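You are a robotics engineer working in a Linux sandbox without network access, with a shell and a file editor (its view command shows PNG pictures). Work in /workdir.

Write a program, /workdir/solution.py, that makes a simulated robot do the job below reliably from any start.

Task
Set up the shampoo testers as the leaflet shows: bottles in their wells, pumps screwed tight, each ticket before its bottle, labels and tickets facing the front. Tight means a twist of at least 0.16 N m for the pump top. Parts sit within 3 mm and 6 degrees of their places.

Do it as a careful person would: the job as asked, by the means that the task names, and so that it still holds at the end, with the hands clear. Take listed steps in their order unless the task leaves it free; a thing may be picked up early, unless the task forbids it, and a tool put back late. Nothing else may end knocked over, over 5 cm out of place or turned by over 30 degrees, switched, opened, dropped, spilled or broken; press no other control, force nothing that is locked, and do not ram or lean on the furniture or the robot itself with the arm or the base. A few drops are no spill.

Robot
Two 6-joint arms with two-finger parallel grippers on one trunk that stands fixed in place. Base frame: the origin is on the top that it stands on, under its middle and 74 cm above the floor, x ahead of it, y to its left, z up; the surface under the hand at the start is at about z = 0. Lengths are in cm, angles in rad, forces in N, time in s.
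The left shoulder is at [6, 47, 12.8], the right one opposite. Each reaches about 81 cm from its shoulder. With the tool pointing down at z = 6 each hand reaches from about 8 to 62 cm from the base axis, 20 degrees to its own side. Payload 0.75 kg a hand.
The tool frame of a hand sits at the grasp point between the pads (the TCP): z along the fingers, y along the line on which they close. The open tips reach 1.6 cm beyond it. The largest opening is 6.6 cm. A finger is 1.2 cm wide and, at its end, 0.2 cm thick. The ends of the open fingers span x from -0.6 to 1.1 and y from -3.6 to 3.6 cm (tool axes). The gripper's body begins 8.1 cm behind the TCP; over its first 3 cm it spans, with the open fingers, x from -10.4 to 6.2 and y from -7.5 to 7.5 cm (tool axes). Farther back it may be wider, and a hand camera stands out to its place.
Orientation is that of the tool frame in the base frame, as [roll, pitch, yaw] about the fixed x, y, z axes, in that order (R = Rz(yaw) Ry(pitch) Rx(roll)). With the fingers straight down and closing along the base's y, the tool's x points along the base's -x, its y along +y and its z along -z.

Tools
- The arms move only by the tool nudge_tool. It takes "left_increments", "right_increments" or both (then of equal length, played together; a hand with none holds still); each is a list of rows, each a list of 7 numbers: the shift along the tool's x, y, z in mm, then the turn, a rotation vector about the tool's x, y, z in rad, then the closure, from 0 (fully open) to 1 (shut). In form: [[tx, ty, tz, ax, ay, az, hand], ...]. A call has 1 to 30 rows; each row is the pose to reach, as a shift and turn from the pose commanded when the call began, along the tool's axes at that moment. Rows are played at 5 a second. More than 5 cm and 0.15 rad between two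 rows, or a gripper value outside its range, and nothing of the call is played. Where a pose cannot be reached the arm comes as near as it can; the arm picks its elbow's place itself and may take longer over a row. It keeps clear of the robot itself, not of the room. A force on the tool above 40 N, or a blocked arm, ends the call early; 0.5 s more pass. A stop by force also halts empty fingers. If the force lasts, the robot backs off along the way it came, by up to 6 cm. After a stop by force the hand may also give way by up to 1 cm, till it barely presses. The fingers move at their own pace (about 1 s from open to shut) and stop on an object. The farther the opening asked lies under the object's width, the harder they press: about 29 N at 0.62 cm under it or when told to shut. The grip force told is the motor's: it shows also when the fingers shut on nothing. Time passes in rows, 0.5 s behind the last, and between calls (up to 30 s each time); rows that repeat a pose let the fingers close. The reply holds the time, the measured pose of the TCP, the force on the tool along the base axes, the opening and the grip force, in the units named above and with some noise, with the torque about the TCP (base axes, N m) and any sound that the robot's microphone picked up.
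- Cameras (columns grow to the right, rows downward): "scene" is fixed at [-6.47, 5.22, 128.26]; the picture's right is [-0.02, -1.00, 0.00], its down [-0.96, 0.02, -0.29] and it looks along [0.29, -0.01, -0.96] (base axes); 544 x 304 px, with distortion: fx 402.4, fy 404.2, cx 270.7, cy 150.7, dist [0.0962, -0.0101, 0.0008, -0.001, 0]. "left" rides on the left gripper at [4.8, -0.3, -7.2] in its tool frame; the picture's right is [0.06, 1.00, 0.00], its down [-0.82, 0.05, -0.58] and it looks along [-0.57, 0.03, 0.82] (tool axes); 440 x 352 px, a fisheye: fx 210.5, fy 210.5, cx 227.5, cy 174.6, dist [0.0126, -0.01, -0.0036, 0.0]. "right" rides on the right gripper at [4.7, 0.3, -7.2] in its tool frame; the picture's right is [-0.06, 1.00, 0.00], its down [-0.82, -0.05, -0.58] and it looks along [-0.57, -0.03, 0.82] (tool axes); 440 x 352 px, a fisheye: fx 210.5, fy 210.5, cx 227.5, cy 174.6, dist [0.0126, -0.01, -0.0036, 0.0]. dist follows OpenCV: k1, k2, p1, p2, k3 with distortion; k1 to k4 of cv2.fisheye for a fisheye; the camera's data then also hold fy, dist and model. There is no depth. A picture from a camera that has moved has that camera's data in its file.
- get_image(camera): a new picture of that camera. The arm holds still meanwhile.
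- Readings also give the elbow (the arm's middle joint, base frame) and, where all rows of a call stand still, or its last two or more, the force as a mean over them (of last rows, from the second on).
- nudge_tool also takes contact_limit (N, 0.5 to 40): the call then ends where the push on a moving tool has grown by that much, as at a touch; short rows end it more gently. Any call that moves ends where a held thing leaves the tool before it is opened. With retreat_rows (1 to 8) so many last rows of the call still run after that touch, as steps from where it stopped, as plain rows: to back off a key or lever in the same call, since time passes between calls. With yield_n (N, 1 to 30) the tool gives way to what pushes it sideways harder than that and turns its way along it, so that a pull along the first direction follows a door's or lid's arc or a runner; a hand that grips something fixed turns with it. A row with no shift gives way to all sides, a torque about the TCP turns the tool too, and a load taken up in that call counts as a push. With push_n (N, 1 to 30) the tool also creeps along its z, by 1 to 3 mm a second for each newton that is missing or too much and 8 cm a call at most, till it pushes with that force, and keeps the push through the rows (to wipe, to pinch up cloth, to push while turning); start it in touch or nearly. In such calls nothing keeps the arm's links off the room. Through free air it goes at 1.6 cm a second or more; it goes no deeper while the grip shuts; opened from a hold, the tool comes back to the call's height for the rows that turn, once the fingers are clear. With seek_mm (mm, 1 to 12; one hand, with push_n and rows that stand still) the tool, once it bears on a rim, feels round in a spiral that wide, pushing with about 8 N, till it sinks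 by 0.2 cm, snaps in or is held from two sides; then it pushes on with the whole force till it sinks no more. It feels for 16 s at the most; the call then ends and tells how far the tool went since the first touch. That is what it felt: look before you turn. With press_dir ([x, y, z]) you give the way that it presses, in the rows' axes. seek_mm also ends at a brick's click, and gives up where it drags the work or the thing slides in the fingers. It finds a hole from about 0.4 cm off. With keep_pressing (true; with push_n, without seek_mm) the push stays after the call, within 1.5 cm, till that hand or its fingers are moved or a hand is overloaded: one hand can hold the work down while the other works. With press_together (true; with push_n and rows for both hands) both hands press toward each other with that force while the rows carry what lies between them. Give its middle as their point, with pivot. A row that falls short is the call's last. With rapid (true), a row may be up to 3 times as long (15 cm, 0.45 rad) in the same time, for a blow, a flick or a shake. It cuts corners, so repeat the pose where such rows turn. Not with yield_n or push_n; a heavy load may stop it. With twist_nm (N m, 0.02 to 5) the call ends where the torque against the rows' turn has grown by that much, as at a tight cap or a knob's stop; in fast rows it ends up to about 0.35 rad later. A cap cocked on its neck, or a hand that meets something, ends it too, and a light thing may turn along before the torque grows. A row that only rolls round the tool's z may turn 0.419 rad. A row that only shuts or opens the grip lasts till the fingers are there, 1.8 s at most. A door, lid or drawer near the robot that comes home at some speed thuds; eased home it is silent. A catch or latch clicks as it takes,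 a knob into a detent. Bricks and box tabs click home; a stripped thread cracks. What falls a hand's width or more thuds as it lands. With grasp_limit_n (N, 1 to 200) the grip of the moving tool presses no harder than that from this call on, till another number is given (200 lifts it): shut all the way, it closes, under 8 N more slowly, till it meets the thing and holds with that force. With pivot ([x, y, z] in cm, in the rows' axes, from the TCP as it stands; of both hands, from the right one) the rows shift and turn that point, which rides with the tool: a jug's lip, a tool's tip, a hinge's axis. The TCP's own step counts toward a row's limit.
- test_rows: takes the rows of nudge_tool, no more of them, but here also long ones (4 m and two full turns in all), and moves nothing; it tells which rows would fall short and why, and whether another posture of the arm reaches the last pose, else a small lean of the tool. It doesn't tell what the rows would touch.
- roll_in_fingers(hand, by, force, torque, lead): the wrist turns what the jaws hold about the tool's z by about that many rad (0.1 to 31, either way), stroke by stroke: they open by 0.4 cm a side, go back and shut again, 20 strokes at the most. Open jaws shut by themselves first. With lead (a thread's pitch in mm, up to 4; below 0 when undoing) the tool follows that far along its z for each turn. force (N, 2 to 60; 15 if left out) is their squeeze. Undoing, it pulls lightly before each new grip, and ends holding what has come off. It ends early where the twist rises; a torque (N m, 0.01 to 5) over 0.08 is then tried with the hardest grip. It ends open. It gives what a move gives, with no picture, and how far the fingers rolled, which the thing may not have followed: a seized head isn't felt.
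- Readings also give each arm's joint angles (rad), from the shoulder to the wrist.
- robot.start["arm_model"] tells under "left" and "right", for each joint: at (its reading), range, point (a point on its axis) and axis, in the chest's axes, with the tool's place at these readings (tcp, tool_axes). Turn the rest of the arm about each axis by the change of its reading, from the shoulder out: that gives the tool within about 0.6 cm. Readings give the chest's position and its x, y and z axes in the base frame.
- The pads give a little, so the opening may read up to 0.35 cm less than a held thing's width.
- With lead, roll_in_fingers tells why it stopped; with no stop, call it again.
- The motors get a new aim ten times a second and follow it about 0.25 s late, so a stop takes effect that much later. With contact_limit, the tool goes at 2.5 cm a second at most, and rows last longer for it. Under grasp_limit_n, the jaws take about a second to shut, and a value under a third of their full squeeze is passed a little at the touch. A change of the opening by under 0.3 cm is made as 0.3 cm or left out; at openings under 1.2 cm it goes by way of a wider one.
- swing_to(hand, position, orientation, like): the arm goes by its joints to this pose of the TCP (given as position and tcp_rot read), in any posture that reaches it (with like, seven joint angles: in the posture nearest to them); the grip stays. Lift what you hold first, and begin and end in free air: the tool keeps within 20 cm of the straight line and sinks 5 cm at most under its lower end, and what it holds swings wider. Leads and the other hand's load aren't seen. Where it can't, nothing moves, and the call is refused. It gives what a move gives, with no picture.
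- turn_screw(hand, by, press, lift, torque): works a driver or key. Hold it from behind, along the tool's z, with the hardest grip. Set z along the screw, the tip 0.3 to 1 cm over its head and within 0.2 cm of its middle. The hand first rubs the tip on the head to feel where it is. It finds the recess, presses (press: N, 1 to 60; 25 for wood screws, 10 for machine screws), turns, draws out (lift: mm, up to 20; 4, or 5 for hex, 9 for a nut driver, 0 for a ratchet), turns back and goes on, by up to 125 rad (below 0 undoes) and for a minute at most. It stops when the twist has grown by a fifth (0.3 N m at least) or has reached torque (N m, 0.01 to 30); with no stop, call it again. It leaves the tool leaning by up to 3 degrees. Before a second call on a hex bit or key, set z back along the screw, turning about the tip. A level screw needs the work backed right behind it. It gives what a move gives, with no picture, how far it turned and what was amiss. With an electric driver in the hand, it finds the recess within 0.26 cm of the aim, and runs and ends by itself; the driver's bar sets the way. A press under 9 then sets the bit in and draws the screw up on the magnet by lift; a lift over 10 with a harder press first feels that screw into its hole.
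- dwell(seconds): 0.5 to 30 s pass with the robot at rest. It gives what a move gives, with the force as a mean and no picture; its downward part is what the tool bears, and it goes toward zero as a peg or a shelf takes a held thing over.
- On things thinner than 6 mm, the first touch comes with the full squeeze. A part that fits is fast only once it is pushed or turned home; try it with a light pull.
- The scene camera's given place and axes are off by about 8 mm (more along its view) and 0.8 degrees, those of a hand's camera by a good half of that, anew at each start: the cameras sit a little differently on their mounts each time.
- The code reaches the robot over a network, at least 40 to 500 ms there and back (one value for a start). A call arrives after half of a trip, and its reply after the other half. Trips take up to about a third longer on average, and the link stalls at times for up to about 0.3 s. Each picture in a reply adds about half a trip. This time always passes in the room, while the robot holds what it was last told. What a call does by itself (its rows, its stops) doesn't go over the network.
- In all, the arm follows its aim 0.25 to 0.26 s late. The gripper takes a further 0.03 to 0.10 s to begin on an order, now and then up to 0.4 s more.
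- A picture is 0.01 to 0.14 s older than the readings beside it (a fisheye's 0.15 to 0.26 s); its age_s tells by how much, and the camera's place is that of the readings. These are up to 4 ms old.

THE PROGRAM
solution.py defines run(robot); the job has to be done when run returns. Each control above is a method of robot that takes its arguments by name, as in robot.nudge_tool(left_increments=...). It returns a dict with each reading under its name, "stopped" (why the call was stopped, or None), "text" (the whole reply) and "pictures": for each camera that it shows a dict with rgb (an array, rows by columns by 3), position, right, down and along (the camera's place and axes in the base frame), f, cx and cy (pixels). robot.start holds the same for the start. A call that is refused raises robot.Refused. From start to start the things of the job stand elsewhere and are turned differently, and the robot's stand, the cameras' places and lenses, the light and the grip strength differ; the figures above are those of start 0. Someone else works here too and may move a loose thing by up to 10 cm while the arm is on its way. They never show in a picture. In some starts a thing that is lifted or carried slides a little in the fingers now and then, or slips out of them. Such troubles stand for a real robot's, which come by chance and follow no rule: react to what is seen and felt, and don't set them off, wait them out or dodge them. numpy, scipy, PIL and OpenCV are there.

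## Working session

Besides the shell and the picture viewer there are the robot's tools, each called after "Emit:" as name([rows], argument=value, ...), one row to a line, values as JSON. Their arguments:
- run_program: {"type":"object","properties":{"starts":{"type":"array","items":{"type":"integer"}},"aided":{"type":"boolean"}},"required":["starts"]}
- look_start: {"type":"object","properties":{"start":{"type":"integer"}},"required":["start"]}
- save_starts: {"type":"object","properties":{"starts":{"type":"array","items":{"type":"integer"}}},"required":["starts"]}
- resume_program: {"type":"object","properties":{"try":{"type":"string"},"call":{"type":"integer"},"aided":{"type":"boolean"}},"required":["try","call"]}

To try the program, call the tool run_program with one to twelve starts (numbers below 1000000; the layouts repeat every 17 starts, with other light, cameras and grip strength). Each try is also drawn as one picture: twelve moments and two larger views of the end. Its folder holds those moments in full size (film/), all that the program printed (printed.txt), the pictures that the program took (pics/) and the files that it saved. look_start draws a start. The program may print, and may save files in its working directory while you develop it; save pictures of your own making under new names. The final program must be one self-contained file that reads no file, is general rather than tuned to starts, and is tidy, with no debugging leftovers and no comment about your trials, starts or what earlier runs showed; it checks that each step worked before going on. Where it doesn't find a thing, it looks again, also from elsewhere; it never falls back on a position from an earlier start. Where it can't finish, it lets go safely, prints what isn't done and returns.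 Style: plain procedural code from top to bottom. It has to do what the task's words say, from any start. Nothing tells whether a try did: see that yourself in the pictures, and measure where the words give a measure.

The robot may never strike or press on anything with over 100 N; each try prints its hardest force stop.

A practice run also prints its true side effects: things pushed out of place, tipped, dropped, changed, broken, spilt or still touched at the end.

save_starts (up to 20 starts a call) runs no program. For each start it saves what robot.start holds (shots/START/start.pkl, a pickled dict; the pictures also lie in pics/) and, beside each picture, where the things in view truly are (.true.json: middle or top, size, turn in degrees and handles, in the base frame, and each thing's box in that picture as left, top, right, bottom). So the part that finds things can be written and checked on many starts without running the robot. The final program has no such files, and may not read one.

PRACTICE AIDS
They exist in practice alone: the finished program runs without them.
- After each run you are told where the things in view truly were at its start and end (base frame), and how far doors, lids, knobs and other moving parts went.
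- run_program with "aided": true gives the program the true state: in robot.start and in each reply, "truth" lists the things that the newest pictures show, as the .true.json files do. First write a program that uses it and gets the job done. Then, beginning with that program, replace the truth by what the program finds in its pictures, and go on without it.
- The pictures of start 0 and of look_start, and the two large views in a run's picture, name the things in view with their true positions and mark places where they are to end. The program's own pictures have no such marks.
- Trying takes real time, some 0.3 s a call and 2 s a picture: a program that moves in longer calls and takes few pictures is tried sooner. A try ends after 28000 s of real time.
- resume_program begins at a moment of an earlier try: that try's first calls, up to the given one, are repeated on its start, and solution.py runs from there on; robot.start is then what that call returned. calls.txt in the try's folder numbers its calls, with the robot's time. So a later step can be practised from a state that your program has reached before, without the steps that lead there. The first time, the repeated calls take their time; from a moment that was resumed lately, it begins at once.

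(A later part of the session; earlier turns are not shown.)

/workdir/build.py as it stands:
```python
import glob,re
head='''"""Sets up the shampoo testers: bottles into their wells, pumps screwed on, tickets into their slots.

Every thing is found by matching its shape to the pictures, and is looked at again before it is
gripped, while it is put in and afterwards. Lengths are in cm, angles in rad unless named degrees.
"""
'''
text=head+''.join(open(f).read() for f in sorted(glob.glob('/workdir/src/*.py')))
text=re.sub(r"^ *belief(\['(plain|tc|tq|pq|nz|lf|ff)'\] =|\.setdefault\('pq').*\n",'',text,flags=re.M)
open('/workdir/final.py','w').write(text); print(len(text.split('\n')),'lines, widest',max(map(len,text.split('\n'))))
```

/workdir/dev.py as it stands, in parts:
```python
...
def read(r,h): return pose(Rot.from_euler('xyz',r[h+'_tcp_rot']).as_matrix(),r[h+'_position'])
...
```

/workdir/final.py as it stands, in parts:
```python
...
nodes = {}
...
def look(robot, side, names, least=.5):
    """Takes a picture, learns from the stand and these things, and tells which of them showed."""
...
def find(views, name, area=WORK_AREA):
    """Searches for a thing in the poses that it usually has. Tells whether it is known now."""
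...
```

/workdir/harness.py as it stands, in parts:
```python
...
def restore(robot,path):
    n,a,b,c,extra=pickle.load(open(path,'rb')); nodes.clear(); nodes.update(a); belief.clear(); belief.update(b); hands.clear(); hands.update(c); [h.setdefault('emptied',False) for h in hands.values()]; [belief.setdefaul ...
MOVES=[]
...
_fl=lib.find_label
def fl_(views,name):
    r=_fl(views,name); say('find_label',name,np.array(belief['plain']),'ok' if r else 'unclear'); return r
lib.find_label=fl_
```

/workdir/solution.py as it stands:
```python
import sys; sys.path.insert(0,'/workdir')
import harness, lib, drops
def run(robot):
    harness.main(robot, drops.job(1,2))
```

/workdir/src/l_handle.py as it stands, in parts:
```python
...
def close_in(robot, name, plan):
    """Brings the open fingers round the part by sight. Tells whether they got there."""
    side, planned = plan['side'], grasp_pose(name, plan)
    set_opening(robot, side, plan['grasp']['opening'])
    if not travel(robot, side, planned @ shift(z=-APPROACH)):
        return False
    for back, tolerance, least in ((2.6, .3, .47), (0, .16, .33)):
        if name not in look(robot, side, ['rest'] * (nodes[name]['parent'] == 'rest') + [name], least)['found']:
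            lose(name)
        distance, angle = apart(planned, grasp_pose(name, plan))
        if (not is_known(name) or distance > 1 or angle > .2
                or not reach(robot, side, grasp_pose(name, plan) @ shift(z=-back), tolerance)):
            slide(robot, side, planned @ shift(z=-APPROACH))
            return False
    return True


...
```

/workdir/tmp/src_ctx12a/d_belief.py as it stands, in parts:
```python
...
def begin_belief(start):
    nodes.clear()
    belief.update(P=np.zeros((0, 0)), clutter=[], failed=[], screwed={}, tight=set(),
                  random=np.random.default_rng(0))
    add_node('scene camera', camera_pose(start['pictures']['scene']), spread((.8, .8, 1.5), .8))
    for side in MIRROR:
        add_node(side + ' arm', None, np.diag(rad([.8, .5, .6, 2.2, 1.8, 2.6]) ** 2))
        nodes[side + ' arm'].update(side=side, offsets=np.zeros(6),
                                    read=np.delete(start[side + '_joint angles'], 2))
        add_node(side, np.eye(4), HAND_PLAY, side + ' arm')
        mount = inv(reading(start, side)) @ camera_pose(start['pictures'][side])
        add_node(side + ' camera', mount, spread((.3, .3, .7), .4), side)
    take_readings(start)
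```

```bash
cd /workdir && sed -i 's/screwed={}, tight=set(),$/screwed={}, tight=set(), fallen=set(),/' src/d_belief.py && sed -i 's/^def fl_(views,name):/def fl_(views,name,b):/; s/r=_fl(views,name); say/r=_fl(views,name,b); say/; s/dict(failed=\[\],screwed={},tight=set())/dict(failed=[],screwed={},tight=set(),fallen=set())/' harness.py && cp solution.py tmp/sol_drops.py && python build.py && python - <<'E'
import ast,re,builtins
src=open('/workdir/final.py').read(); t=ast.parse(src)
top=[n.name for n in t.body if isinstance(n,ast.FunctionDef)]+[x.id for n in t.body if isinstance(n,ast.Assign) for tg in n.targets for x in ast.walk(tg) if isinstance(x,ast.Name)]
loads=[n.id for n in ast.walk(t) if isinstance(n,ast.Name) and isinstance(n.ctx,ast.Load)]
print('unused top',[n for n in top if n not in loads]); print('dups',{n for n in top if top.count(n)>1})
imps=[a.asname or a.name for n in t.body if isinstance(n,(ast.Import,ast.ImportFrom)) for a in n.names]
for f in [n for n in ast.walk(t) if isinstance(n,ast.FunctionDef)]:
    st={n.id for n in ast.walk(f) if isinstance(n,ast.Name) and isinstance(n.ctx,ast.Store)}|{a.arg for n in ast.walk(f) if isinstance(n,ast.arguments) for a in n.args+([n.kwarg] if n.kwarg else [])+([n.vararg] if n.vararg else [])}
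    ld={n.id for n in ast.walk(f) if isinstance(n,ast.Name) and isinstance(n.ctx,ast.Load)}
    if st-ld-{'_'}: print('unused local',f.name,st-ld-{'_'})
    if f in t.body:
        inner={n.name for n in ast.walk(f) if isinstance(n,ast.FunctionDef)}|{n.name for n in ast.walk(f) if isinstance(n,ast.ExceptHandler)}
        und=ld-st-set(top)-set(imps)-set(dir(builtins))-inner
        if und: print('undefined',f.name,und)
        if st&set(top): print('shadows',f.name,st&set(top))
print([ (i+1,len(l)) for i,l in enumerate(src.split('\n')) if len(l)>110])
print(set(re.findall(r"belief\['(\w+)'\]",src)))
E
cp final.py solution.py; cp final.py tmp/final_v2.py
```

```text
2434 lines, widest 112
unused top ['run']
dups set()
shadows find_edges {'reach'}
shadows refine {'reach'}
shadows match {'shown'}
shadows by_colour {'reach'}
shadows by_edges {'reach'}
[(1994, 112)]
{'P', 'clutter', 'random', 'failed', 'screwed', 'tight', 'fallen', 'reply'}
```

```bash
cd /workdir && python - <<'E'
import re
def edit(p,names):
    s=open(p).read()
    for fn,old,new in names:
        a=s.index('def '+fn+'('); b=s.find('\ndef ',a); b=len(s) if b<0 else b
        body=s[a:b]; body=re.sub(r'\b'+old+r'\b',new,body); s=s[:a]+body+s[b:]
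    open(p,'w').write(s)
edit('src/e_match.py',[('find_edges','reach','span'),('refine','reach','span'),('match','shown','useful')])
edit('src/i_find.py',[('by_colour','reach','span'),('by_edges','reach','span')])
s=open('src/i_find.py').read().replace('within span (along','within this span (along'); open('src/i_find.py','w').write(s)
s=open('src/l_handle.py').read()
s=s.replace("""        if name not in look(robot, side, ['rest'] * (nodes[name]['parent'] == 'rest') + [name], least)['found']:
""","""        names = ['rest', name] if nodes[name]['parent'] == 'rest' else [name]
        if name not in look(robot, side, names, least)['found']:
""")
open('src/l_handle.py','w').write(s)
E
python build.py; diff tmp/final_v2.py final.py; cp final.py solution.py; cp final.py tmp/final_v2.py; python -c "import solution"
```

```text
2435 lines, widest 108
622c622
< def find_edges(view, uv, normal, contrast, reach, lenient):
---
> def find_edges(view, uv, normal, contrast, span, lenient):
625c625
<     offsets = np.arange(-reach - 1, reach + 1.01, step)
---
>     offsets = np.arange(-span - 1, span + 1.01, step)
634c634
<     j = (strength / (strength + .06) * np.exp(-.8 * (offsets / reach) ** 2)).argmax(1)
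---
>     j = (strength / (strength + .06) * np.exp(-.8 * (offsets / span) ** 2)).argmax(1)
692c692
<     for reach in (4, 3, 2, 2):
---
>     for span in (4, 3, 2, 2):
699c699
<                                                       reach, lenient))
---
>                                                       span, lenient))
705c705
<             w = weight * clear / (1 + ((target - J @ change) / (reach / 4)) ** 2)
---
>             w = weight * clear / (1 + ((target - J @ change) / (span / 4)) ** 2)
721c721
<     doubt, shown = 0, []
---
>     doubt, useful = 0, []
727c727
<             shown.append(view)
---
>             useful.append(view)
731,732c731,732
<         changes = search_widely(shown, kind, T, covariance, others, tries, lenient)[:candidates]
<     return max((refine(shown, kind, T, covariance, others, change, lenient) for change in changes),
---
>         changes = search_widely(useful, kind, T, covariance, others, tries, lenient)[:candidates]
>     return max((refine(useful, kind, T, covariance, others, change, lenient) for change in changes),
1420,1421c1420,1421
<     reach = CELL * np.ceil(norm(SHAPES[kind]['point'], axis=1).max() / CELL + 4)
<     offsets = np.arange(-reach, reach + CELL / 2, CELL)
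---
>     span = CELL * np.ceil(norm(SHAPES[kind]['point'], axis=1).max() / CELL + 4)
>     offsets = np.arange(-span, span + CELL / 2, CELL)
1453,1455c1453,1455
< def by_edges(views, kind, poses, reach, count, step=CELL):
<     """The likeliest places of a thing within reach (along x and y) of any of the poses."""
<     shifts = np.stack(np.meshgrid(*[np.arange(-r, r + .1, step) for r in reach], indexing='ij'), -1)
---
> def by_edges(views, kind, poses, span, count, step=CELL):
>     """The likeliest places of a thing within this span (along x and y) of any of the poses."""
>     shifts = np.stack(np.meshgrid(*[np.arange(-r, r + .1, step) for r in span], indexing='ij'), -1)
1994c1994,1995
<         if name not in look(robot, side, ['rest'] * (nodes[name]['parent'] == 'rest') + [name], least)['found']:
---
>         names = ['rest', name] if nodes[name]['parent'] == 'rest' else [name]
>         if name not in look(robot, side, names, least)['found']:
```

Emit:
run_program(starts=[142,143,144,145,146,147,148,149], aided=false)

```text
start 142: the program ran to its end; ended at 1541 s after 806 calls; force stops 0; side effects: none; picture: runs/060_start142/film.png
truly, at the start (base frame, cm): tester stand middle [35.8, 10.6, 1.7], turned -101.0 degrees; wild fig tester middle [34.3, 33.0, 5.3], turned -74.0 degrees; wild fig ticket middle [20.4, 9.0, 3.1], turned -95.0 degrees; olive leaf tester middle [47.2, 30.7, 5.3], turned -95.0 degrees; olive leaf ticket middle [19.9, 1.6, 3.1], turned -95.0 degrees; almond tester middle [17.5, 30.5, 5.3], turned -17.0 degrees; almond ticket middle [21.0, 16.5, 3.1], turned -95.0 degrees; pump top middle [13.4, -1.3, 1.3], turned -148.0 degrees; pump top middle [45.8, -24.9, 1.3], turned 156.0 degrees; pump top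 middle [59.3, -24.2, 1.3], turned -109.0 degrees; pump holder middle [44.2, -15.8, 4.9], turned -89.0 degrees; ticket rest middle [20.4, 9.0, 1.1], turned -95.0 degrees; lane divider middle [36.5, 47.0, 5.9], turned 0.0 degrees; divider rest middle [36.5, 47.0, 1.5], turned 0.0 degrees; leaflet middle [64.5, 11.6, 13.3], turned -87.0 degrees; new bud box middle [36.8, 58.2, 3.8], turned -93.0 degrees
truly, at the end (base frame, cm): tester stand middle [35.8, 10.6, 1.7], turned -101.0 degrees; wild fig tester middle [39.3, 19.6, 6.1], turned -101.0 degrees; wild fig ticket middle [33.1, 20.8, 4.2], turned -101.0 degrees; olive leaf tester middle [37.5, 10.3, 6.1], turned -103.0 degrees; olive leaf ticket middle [31.2, 11.3, 4.2], turned -101.0 degrees; almond tester middle [35.8, 0.8, 6.1], turned -102.0 degrees; almond ticket middle [29.5, 2.0, 4.2], turned -101.0 degrees; pump top middle [36.3, 1.4, 7.6], turned 140.0 degrees; pump top middle [39.0, 20.3, 7.6], turned -162.0 degrees; pump top middle [37.7, 11.0, 7.6], turned 164.0 degrees; lane divider middle [36.5, 47.0, 5.9], turned 0.0 degrees; new bud box middle [28.0, 58.2, 3.8], turned 86.0 degrees; divider rest middle [36.5, 47.0, 1.5], turned 0.0 degrees; new bud box middle [36.8, 58.2, 3.8], turned -93.0 degrees; new bud box middle [45.6, 58.2, 3.8], turned -82.0 degrees; ticket rest middle [20.2, 9.1, 1.1], turned -95.0 degrees
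The testers are set up.

start 143: the program ran to its end; ended at 1360 s after 684 calls; force stops 0; side effects: none; picture: runs/060_start143/film.png
truly, at the start (base frame, cm): tester stand middle [34.3, 19.7, 1.7], turned -93.0 degrees; wild fig tester middle [36.6, 46.1, 5.3], turned -89.0 degrees; wild fig ticket middle [18.6, 21.7, 3.1], turned -109.0 degrees; olive leaf tester middle [49.8, 43.4, 5.3], turned -86.0 degrees; olive leaf ticket middle [16.1, 14.6, 3.1], turned -109.0 degrees; almond tester middle [23.9, 40.5, 5.3], turned -12.0 degrees; almond ticket middle [21.0, 28.8, 3.1], turned -109.0 degrees; pump top middle [14.7, -4.1, 1.3], turned 7.0 degrees; pump top middle [28.4, -13.5, 1.3], turned -131.0 degrees; pump top middle [49.2, 21.3, 1.3], turned -18.0 degrees; lane divider middle [36.5, 57.0, 5.9], turned 0.0 degrees; divider rest middle [36.5, 57.0, 1.5], turned 0.0 degrees; new bud box middle [36.8, 68.2, 3.8], turned -93.0 degrees; new bud box middle [45.6, 68.2, 3.8], turned -82.0 degrees; new bud box middle [28.0, 68.2, 3.8], turned 86.0 degrees; ticket rest middle [18.6, 21.7, 1.1], turned -109.0 degrees
truly, at the end (base frame, cm): tester stand middle [34.3, 19.7, 1.7], turned -93.0 degrees; wild fig tester middle [36.7, 29.0, 6.1], turned -93.0 degrees; wild fig ticket middle [30.3, 29.4, 4.2], turned -93.0 degrees; olive leaf tester middle [36.1, 19.6, 6.1], turned -94.0 degrees; olive leaf ticket middle [29.7, 20.0, 4.2], turned -93.0 degrees; almond tester middle [35.5, 10.2, 6.1], turned -93.0 degrees; almond ticket middle [29.2, 10.4, 4.2], turned -93.0 degrees; pump top middle [35.6, 10.9, 7.6], turned 173.0 degrees; pump top middle [36.7, 29.8, 7.6], turned -179.0 degrees; pump top middle [36.3,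 20.3, 7.6], turned 168.0 degrees; lane divider middle [36.5, 57.0, 5.9], turned 0.0 degrees; divider rest middle [36.5, 57.0, 1.5], turned 0.0 degrees; new bud box middle [28.0, 68.2, 3.8], turned 86.0 degrees; ticket rest middle [18.3, 21.9, 1.1], turned -110.0 degrees; new bud box middle [36.8, 68.2, 3.8], turned -93.0 degrees; new bud box middle [45.6, 68.2, 3.8], turned -82.0 degrees
The testers are set up.

start 144: the program ran to its end; ended at 1703 s after 865 calls; force stops 0; side effects: none; picture: runs/060_start144/film.png
truly, at the start (base frame, cm): tester stand middle [34.8, 10.4, 1.7], turned -85.0 degrees; wild fig tester middle [33.8, 36.7, 5.3], turned -95.0 degrees; wild fig ticket middle [21.4, 6.4, 3.1], turned -95.0 degrees; olive leaf tester middle [45.5, 34.4, 5.3], turned -135.0 degrees; olive leaf ticket middle [20.7, -1.1, 3.1], turned -95.0 degrees; almond tester middle [20.8, 28.7, 5.3], turned 118.0 degrees; almond ticket middle [22.0, 13.9, 3.1], turned -95.0 degrees; pump top middle [28.8, -19.1, 1.3], turned -95.0 degrees; pump top middle [37.7, -8.6, 1.8], turned -52.0 degrees; pump top middle [45.0, -17.1, 1.3], turned 11.0 degrees; pump holder middle [37.7, -13.0, 4.9], turned -85.0 degrees; ticket rest middle [21.4, 6.4, 1.1], turned -95.0 degrees; lane divider middle [36.5, 47.0, 5.9], turned 0.0 degrees; divider rest middle [36.5, 47.0, 1.5], turned 0.0 degrees; leaflet middle [65.5, 9.8, 13.3], turned -86.0 degrees; new bud box middle [36.8, 58.2, 3.8], turned -93.0 degrees
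truly, at the end (base frame, cm): tester stand middle [34.8, 10.4, 1.7], turned -85.0 degrees; wild fig tester middle [35.8, 20.0, 6.1], turned -86.0 degrees; wild fig ticket middle [29.5, 19.4, 4.2], turned -85.0 degrees; olive leaf tester middle [36.5, 10.6, 6.1], turned -85.0 degrees; olive leaf ticket middle [30.2, 10.1, 4.2], turned -85.0 degrees; almond tester middle [37.4, 1.1, 6.1], turned -85.0 degrees; almond ticket middle [30.9, 0.6, 4.2], turned -85.0 degrees; pump top middle [35.7, 20.7, 7.6], turned -170.0 degrees; pump top middle [37.5, 1.8, 7.6], turned 172.0 degrees; pump top middle [36.6, 11.3, 7.6], turned 176.0 degrees; lane divider middle [36.5, 47.0, 5.9], turned 0.0 degrees; new bud box middle [28.0, 58.2, 3.8], turned 86.0 degrees; divider rest middle [36.5, 47.0, 1.5], turned 0.0 degrees; new bud box middle [36.8, 58.2, 3.8], turned -93.0 degrees; new bud box middle [45.6, 58.2, 3.8], turned -82.0 degrees; pump holder middle [37.7, -13.0, 4.9], turned -85.0 degrees
The testers are set up.

start 145: the program ran to its end; ended at 1766 s after 774 calls; force stops 0; side effects: none; picture: runs/060_start145/film.png
truly, at the start (base frame, cm): tester stand middle [30.7, 18.4, 1.7], turned -97.0 degrees; wild fig tester middle [28.4, 46.9, 5.3], turned -95.0 degrees; wild fig ticket middle [13.2, 21.1, 3.1], turned -67.0 degrees; olive leaf tester middle [43.3, 40.7, 5.3], turned -147.0 degrees; olive leaf ticket middle [16.2, 14.3, 3.1], turned -67.0 degrees; almond tester middle [19.5, 44.0, 5.3], turned -25.0 degrees; almond ticket middle [10.3, 28.0, 3.1], turned -67.0 degrees; pump top middle [24.7, 3.8, 2.0], turned 62.0 degrees; pump top middle [39.0, 4.2, 1.3], turned 103.0 degrees; pump top middle [42.1, -11.0, 1.3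], turned -38.0 degrees; lane divider middle [31.5, 57.0, 5.9], turned 0.0 degrees; divider rest middle [31.5, 57.0, 1.5], turned 0.0 degrees; ticket rest middle [13.2, 21.1, 1.1], turned -67.0 degrees; new bud box middle [23.0, 68.2, 3.8], turned 86.0 degrees; new bud box middle [31.8, 68.2, 3.8], turned -93.0 degrees; new bud box middle [40.6, 68.2, 3.8], turned -82.0 degrees
truly, at the end (base frame, cm): tester stand middle [30.7, 18.4, 1.7], turned -97.0 degrees; wild fig tester middle [33.5, 27.7, 6.1], turned -96.0 degrees; wild fig ticket middle [27.3, 28.3, 4.2], turned -96.0 degrees; olive leaf tester middle [32.5, 18.2, 6.1], turned -97.0 degrees; olive leaf ticket middle [26.1, 19.0, 4.2], turned -97.0 degrees; almond tester middle [31.5, 8.7, 6.1], turned -96.0 degrees; almond ticket middle [25.1, 9.6, 4.2], turned -97.0 degrees; pump top middle [33.8, 27.0, 7.6], turned 24.0 degrees; pump top middle [32.9, 18.8, 7.6], turned 149.0 degrees; pump top middle [31.1, 9.3, 7.6], turned -147.0 degrees; lane divider middle [31.5, 57.0, 5.9], turned 0.0 degrees; divider rest middle [31.5, 57.0, 1.5], turned 0.0 degrees; new bud box middle [23.0, 68.2, 3.8], turned 86.0 degrees; new bud box middle [31.8, 68.2, 3.8], turned -93.0 degrees; ticket rest middle [13.2, 21.3, 1.1], turned -66.0 degrees; new bud box middle [40.6, 68.2, 3.8], turned -82.0 degrees
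The testers are set up.

start 146: the program ran to its end; ended at 1642 s after 821 calls; force stops 0; side effects: none; picture: runs/060_start146/film.png
truly, at the start (base frame, cm): tester stand middle [41.9, 19.2, 1.7], turned -78.0 degrees; wild fig tester middle [36.1, 41.4, 5.3], turned -106.0 degrees; wild fig ticket middle [19.8, 21.2, 3.1], turned -89.0 degrees; olive leaf tester middle [46.9, 42.1, 5.3], turned -116.0 degrees; olive leaf ticket middle [20.0, 13.7, 3.1], turned -89.0 degrees; almond tester middle [26.6, 44.1, 5.3], turned -33.0 degrees; almond ticket middle [19.7, 28.7, 3.1], turned -89.0 degrees; pump top middle [22.3, -0.7, 1.6], turned 6.0 degrees; pump top middle [36.2, -14.3, 1.3], turned 116.0 degrees; pump top middle [15.4, 10.3, 1.9], turned -92.0 degrees; pump holder middle [32.8, -2.1, 4.9], turned -89.0 degrees; ticket rest middle [19.8, 21.2, 1.1], turned -89.0 degrees; lane divider middle [36.5, 57.0, 5.9], turned 0.0 degrees; divider rest middle [36.5, 57.0, 1.5], turned 0.0 degrees; leaflet middle [63.7, 17.6, 13.3], turned -89.0 degrees; new bud box middle [28.0, 68.2, 3.8], turned 86.0 degrees
truly, at the end (base frame, cm): tester stand middle [41.9, 19.2, 1.7], turned -78.0 degrees; wild fig tester middle [41.6, 28.9, 6.1], turned -79.0 degrees; wild fig ticket middle [35.3, 27.5, 4.2], turned -78.0 degrees; olive leaf tester middle [43.7, 19.6, 6.1], turned -78.0 degrees; olive leaf ticket middle [37.4, 18.3, 4.2], turned -78.0 degrees; almond tester middle [45.8, 10.4, 6.1], turned -78.0 degrees; almond ticket middle [39.4, 8.9, 4.2], turned -77.0 degrees; pump top middle [45.8, 11.1, 7.6], turned 178.0 degrees; pump top middle [41.7, 29.6, 7.6], turned 172.0 degrees; pump top middle [43.8, 20.4, 7.6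], turned 175.0 degrees; lane divider middle [36.5, 57.0, 5.9], turned 0.0 degrees; divider rest middle [36.5, 57.0, 1.5], turned 0.0 degrees; new bud box middle [28.0, 68.2, 3.8], turned 86.0 degrees; ticket rest middle [19.6, 21.2, 1.1], turned -90.0 degrees; new bud box middle [36.8, 68.2, 3.8], turned -93.0 degrees; new bud box middle [45.6, 68.2, 3.8], turned -82.0 degrees
The testers are set up.

start 147: the program ran to its end; ended at 1797 s after 758 calls; force stops 0; side effects: none; picture: runs/060_start147/film.png
truly, at the start (base frame, cm): tester stand middle [36.9, 10.2, 1.7], turned -98.0 degrees; wild fig tester middle [36.1, 33.2, 5.3], turned -93.0 degrees; wild fig ticket middle [20.7, 17.3, 3.1], turned -110.0 degrees; olive leaf tester middle [44.0, 34.9, 5.3], turned -126.0 degrees; olive leaf ticket middle [18.2, 10.3, 3.1], turned -110.0 degrees; almond tester middle [17.0, 36.3, 5.3], turned -43.0 degrees; almond ticket middle [23.2, 24.4, 3.1], turned -110.0 degrees; pump top middle [46.0, -23.4, 1.3], turned -77.0 degrees; pump top middle [21.8, -19.7, 1.2], turned 106.0 degrees; pump top middle [46.2, -10.6, 1.3], turned -98.0 degrees; pump holder middle [34.6, -13.2, 4.9], turned -98.0 degrees; lane divider middle [36.5, 52.0, 5.9], turned 0.0 degrees; divider rest middle [36.5, 52.0, 1.5], turned 0.0 degrees; ticket rest middle [20.7, 17.3, 1.1], turned -110.0 degrees; leaflet middle [64.2, 22.9, 13.3], turned -85.0 degrees; new bud box middle [36.8, 63.2, 3.8], turned -93.0 degrees
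truly, at the end (base frame, cm): tester stand middle [36.9, 10.2, 1.7], turned -98.0 degrees; wild fig tester middle [40.1, 19.4, 6.1], turned -98.0 degrees; wild fig ticket middle [33.6, 20.1, 4.2], turned -98.0 degrees; olive leaf tester middle [38.7, 9.9, 6.1], turned -97.0 degrees; olive leaf ticket middle [32.4, 10.8, 4.2], turned -98.0 degrees; almond tester middle [37.3, 0.6, 6.1], turned -98.0 degrees; almond ticket middle [30.9, 1.3, 4.2], turned -98.0 degrees; pump top middle [39.7, 20.1, 7.6], turned -150.0 degrees; pump top middle [37.8, 1.1, 7.6], turned 141.0 degrees; pump top middle [38.6, 10.7, 7.6], turned -174.0 degrees; lane divider middle [36.5, 52.0, 5.9], turned 0.0 degrees; new bud box middle [28.0, 63.2, 3.8], turned 86.0 degrees; divider rest middle [36.5, 52.0, 1.5], turned 0.0 degrees; new bud box middle [36.8, 63.2, 3.8], turned -93.0 degrees; ticket rest middle [20.1, 17.8, 1.1], turned -109.0 degrees; new bud box middle [45.6, 63.2, 3.8], turned -82.0 degrees
The testers are set up.

start 148: the program ran to its end; ended at 1764 s after 861 calls; force stops 0; side effects: none; picture: runs/060_start148/film.png
truly, at the start (base frame, cm): tester stand middle [33.7, -1.3, 1.7], turned -91.0 degrees; wild fig tester middle [36.3, 27.2, 5.3], turned -70.0 degrees; wild fig ticket middle [23.2, -2.6, 3.1], turned -88.0 degrees; olive leaf tester middle [48.1, 24.8, 5.3], turned -141.0 degrees; olive leaf ticket middle [23.4, -10.1, 3.1], turned -88.0 degrees; almond tester middle [28.9, 19.4, 5.3], turned -8.0 degrees; almond ticket middle [23.0, 4.9, 3.1], turned -88.0 degrees; pump top middle [22.6, -31.5, 1.5], turned 76.0 degrees; pump top middle [13.5, -17.0, 1.3], turned 171.0 degrees; pump top middle [48.0, 1.5,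 1.3], turned 93.0 degrees; pump holder middle [32.9, -28.1, 4.9], turned -93.0 degrees; ticket rest middle [23.2, -2.6, 1.1], turned -88.0 degrees; lane divider middle [36.5, 37.0, 5.9], turned 0.0 degrees; divider rest middle [36.5, 37.0, 1.5], turned 0.0 degrees; leaflet middle [63.3, -4.8, 13.3], turned -94.0 degrees; new bud box middle [36.8, 48.2, 3.8], turned -93.0 degrees
truly, at the end (base frame, cm): tester stand middle [33.7, -1.3, 1.7], turned -91.0 degrees; wild fig tester middle [35.8, 8.2, 6.1], turned -90.0 degrees; wild fig ticket middle [29.3, 8.4, 4.2], turned -91.0 degrees; olive leaf tester middle [35.6, -1.4, 6.1], turned -92.0 degrees; olive leaf ticket middle [29.1, -1.2, 4.2], turned -91.0 degrees; almond tester middle [35.4, -10.9, 6.1], turned -92.0 degrees; almond ticket middle [28.9, -10.8, 4.2], turned -91.0 degrees; pump top middle [35.4, 8.9, 7.6], turned -152.0 degrees; pump top middle [35.6, -10.2, 7.6], turned 166.0 degrees; pump top middle [35.8, -2.1, 7.6], turned 16.0 degrees; new bud box middle [28.0, 48.2, 3.8], turned 86.0 degrees; new bud box middle [36.8, 48.2, 3.8], turned -93.0 degrees; lane divider middle [36.5, 37.0, 5.9], turned 0.0 degrees; divider rest middle [36.5, 37.0, 1.5], turned 0.0 degrees; pump holder middle [32.9, -28.1, 4.9], turned -93.0 degrees; new bud box middle [45.6, 48.2, 3.8], turned -82.0 degrees
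The testers are set up.

start 149: the program ran to its end; ended at 1648 s after 769 calls; force stops 0; side effects: none; picture: runs/060_start149/film.png
truly, at the start (base frame, cm): tester stand middle [33.6, 9.9, 1.7], turned -90.0 degrees; wild fig tester middle [36.8, 31.2, 5.3], turned -51.0 degrees; wild fig ticket middle [19.9, 9.9, 3.1], turned -92.0 degrees; olive leaf tester middle [44.8, 30.6, 5.3], turned -36.0 degrees; olive leaf ticket middle [19.6, 2.4, 3.1], turned -92.0 degrees; almond tester middle [26.0, 38.7, 5.3], turned 74.0 degrees; almond ticket middle [20.2, 17.4, 3.1], turned -92.0 degrees; pump top middle [25.9, -12.6, 1.3], turned -33.0 degrees; pump top middle [28.0, -23.8, 0.8], turned -154.0 degrees; pump top middle [48.6, -6.5, 1.3], turned 51.0 degrees; pump holder middle [37.3, -15.4, 4.9], turned -90.0 degrees; ticket rest middle [19.9, 9.9, 1.1], turned -92.0 degrees; leaflet middle [64.2, 8.1, 13.3], turned -90.0 degrees; lane divider middle [36.5, 47.0, 5.9], turned 0.0 degrees; divider rest middle [36.5, 47.0, 1.5], turned 0.0 degrees
truly, at the end (base frame, cm): tester stand middle [33.6, 9.9, 1.7], turned -90.0 degrees; wild fig tester middle [35.5, 19.5, 6.1], turned -91.0 degrees; wild fig ticket middle [29.1, 19.4, 4.2], turned -90.0 degrees; olive leaf tester middle [35.4, 9.8, 6.1], turned -90.0 degrees; olive leaf ticket middle [29.0, 10.0, 4.2], turned -90.0 degrees; almond tester middle [35.4, 0.3, 6.1], turned -89.0 degrees; almond ticket middle [28.9, 0.5, 4.2], turned -90.0 degrees; pump top middle [35.3, 20.2, 7.6], turned -164.0 degrees; pump top middle [35.6, 1.0, 7.6], turned 159.0 degrees; pump top middle [35.5, 10.5, 7.6], turned 170.0 degrees; new bud box middle [28.0, 58.2, 3.8], turned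 86.0 degrees; lane divider middle [36.5, 47.0, 5.9], turned 0.0 degrees; divider rest middle [36.5, 47.0, 1.5], turned 0.0 degrees; new bud box middle [36.8, 58.2, 3.8], turned -93.0 degrees; new bud box middle [45.6, 58.2, 3.8], turned -82.0 degrees; pump holder middle [37.4, -15.3, 4.9], turned -90.0 degrees
The testers are set up.
```

```bash
cd /workdir; cmp solution.py tmp/final_v2.py && echo same; ls runs/060_start142; ls runs/060_start142/film | head -20; tail -3 runs/060_start142/printed.txt; for s in 142 143 144 145 146 147 148 149; do echo $s $(grep -ciE "thud|crack|left the tool" runs/060_start$s/calls.txt); done; sed -n 100,104p runs/060_start142/calls.txt | cut -c1-300
```

```text
same
calls.txt
film
film.png
pics
printed.txt
solution.py
00_0s.png
01_49s.png
02_85s.png
03_152s.png
04_234s.png
05_374s.png
06_515s.png
07_758s.png
08_886s.png
09_1092s.png
10_1281s.png
11_1541s.png
The testers are set up.
142 0
143 0
144 0
145 0
146 0
147 0
148 0
149 0
100 239.7 s get_image
101 244.1 s nudge_tool
102 245.3 s dwell
103 245.4 s get_image
104 249.9 s nudge_tool
```

View /workdir/runs/060_start145/film.png

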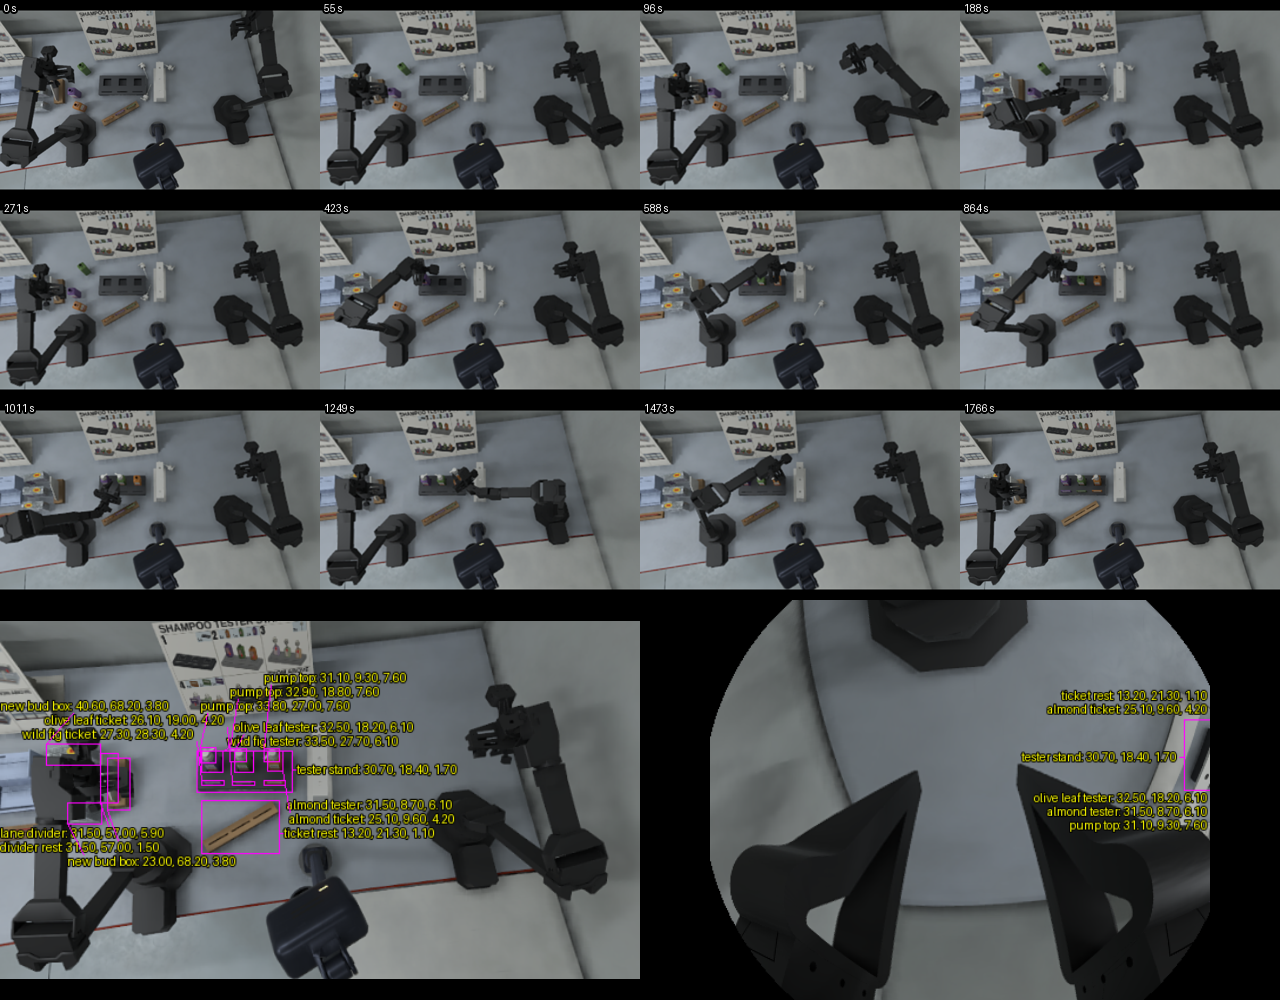

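```bash
cd /workdir && cat > chk.py <<'E'
"""dev: stand x y yaw, then fig/olive/almond bottle and ticket x y yaw -> worst errors"""
import sys,numpy as np
for line in sys.stdin:
    v=np.array(line.split(),float); s,(x,y,a),P=int(v[0]),v[1:4],v[4:].reshape(6,3); c,n=np.cos(np.radians(a)),np.sin(np.radians(a))
    d=[np.hypot(*(P[2*k+j,:2]-[x+c*(k-1)*9.5-n*yy,y+n*(k-1)*9.5+c*yy])) for k in range(3) for j,yy in enumerate((1.75,-4.65))]
    print(s,'mm',np.round(10*np.array(d),1),'deg',abs(P[:,2]-a).max())
E
python chk.py <<'E'
142 35.8 10.6 -101 39.3 19.6 -101 33.1 20.8 -101 37.5 10.3 -103 31.2 11.3 -101 35.8 0.8 -102 29.5 2.0 -101
143 34.3 19.7 -93 36.7 29.0 -93 30.3 29.4 -93 36.1 19.6 -94 29.7 20.0 -93 35.5 10.2 -93 29.2 10.4 -93
144 34.8 10.4 -85 35.8 20.0 -86 29.5 19.4 -85 36.5 10.6 -85 30.2 10.1 -85 37.4 1.1 -85 30.9 0.6 -85
145 30.7 18.4 -97 33.5 27.7 -96 27.3 28.3 -96 32.5 18.2 -97 26.1 19.0 -97 31.5 8.7 -96 25.1 9.6 -97
146 41.9 19.2 -78 41.6 28.9 -79 35.3 27.5 -78 43.7 19.6 -78 37.4 18.3 -78 45.8 10.4 -78 39.4 8.9 -77
147 36.9 10.2 -98 40.1 19.4 -98 33.6 20.1 -98 38.7 9.9 -97 32.4 10.8 -98 37.3 0.6 -98 30.9 1.3 -98
148 33.7 -1.3 -91 35.8 8.2 -90 29.3 8.4 -91 35.6 -1.4 -92 29.1 -1.2 -91 35.4 -10.9 -92 28.9 -10.8 -91
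149 33.6 9.9 -90 35.5 19.5 -91 29.1 19.4 -90 35.4 9.8 -90 29.0 10.0 -90 35.4 0.3 -89 28.9 0.5 -90
E
```

```text
142 mm [0.3 0.5 0.4 1.9 1.7 1.8] deg 2.0
143 mm [1.8 1.5 0.5 0.7 0.9 0.7] deg 1.0
144 mm [0.9 1.7 0.6 1.1 0.3 1.2] deg 1.0
145 mm [1.3 1.1 0.6 0.4 2.3 1.8] deg 1.0
146 mm [0.6 0.8 1.  0.8 2.5 0.8] deg 1.0
147 mm [1.5 1.6 0.9 1.1 0.5 1.6] deg 1.0
148 mm [1.9 1.5 1.7 0.5 1.4 0.8] deg 1.0
149 mm [1.8 1.5 1.1 1.1 1.1 1.1] deg 1.0
```

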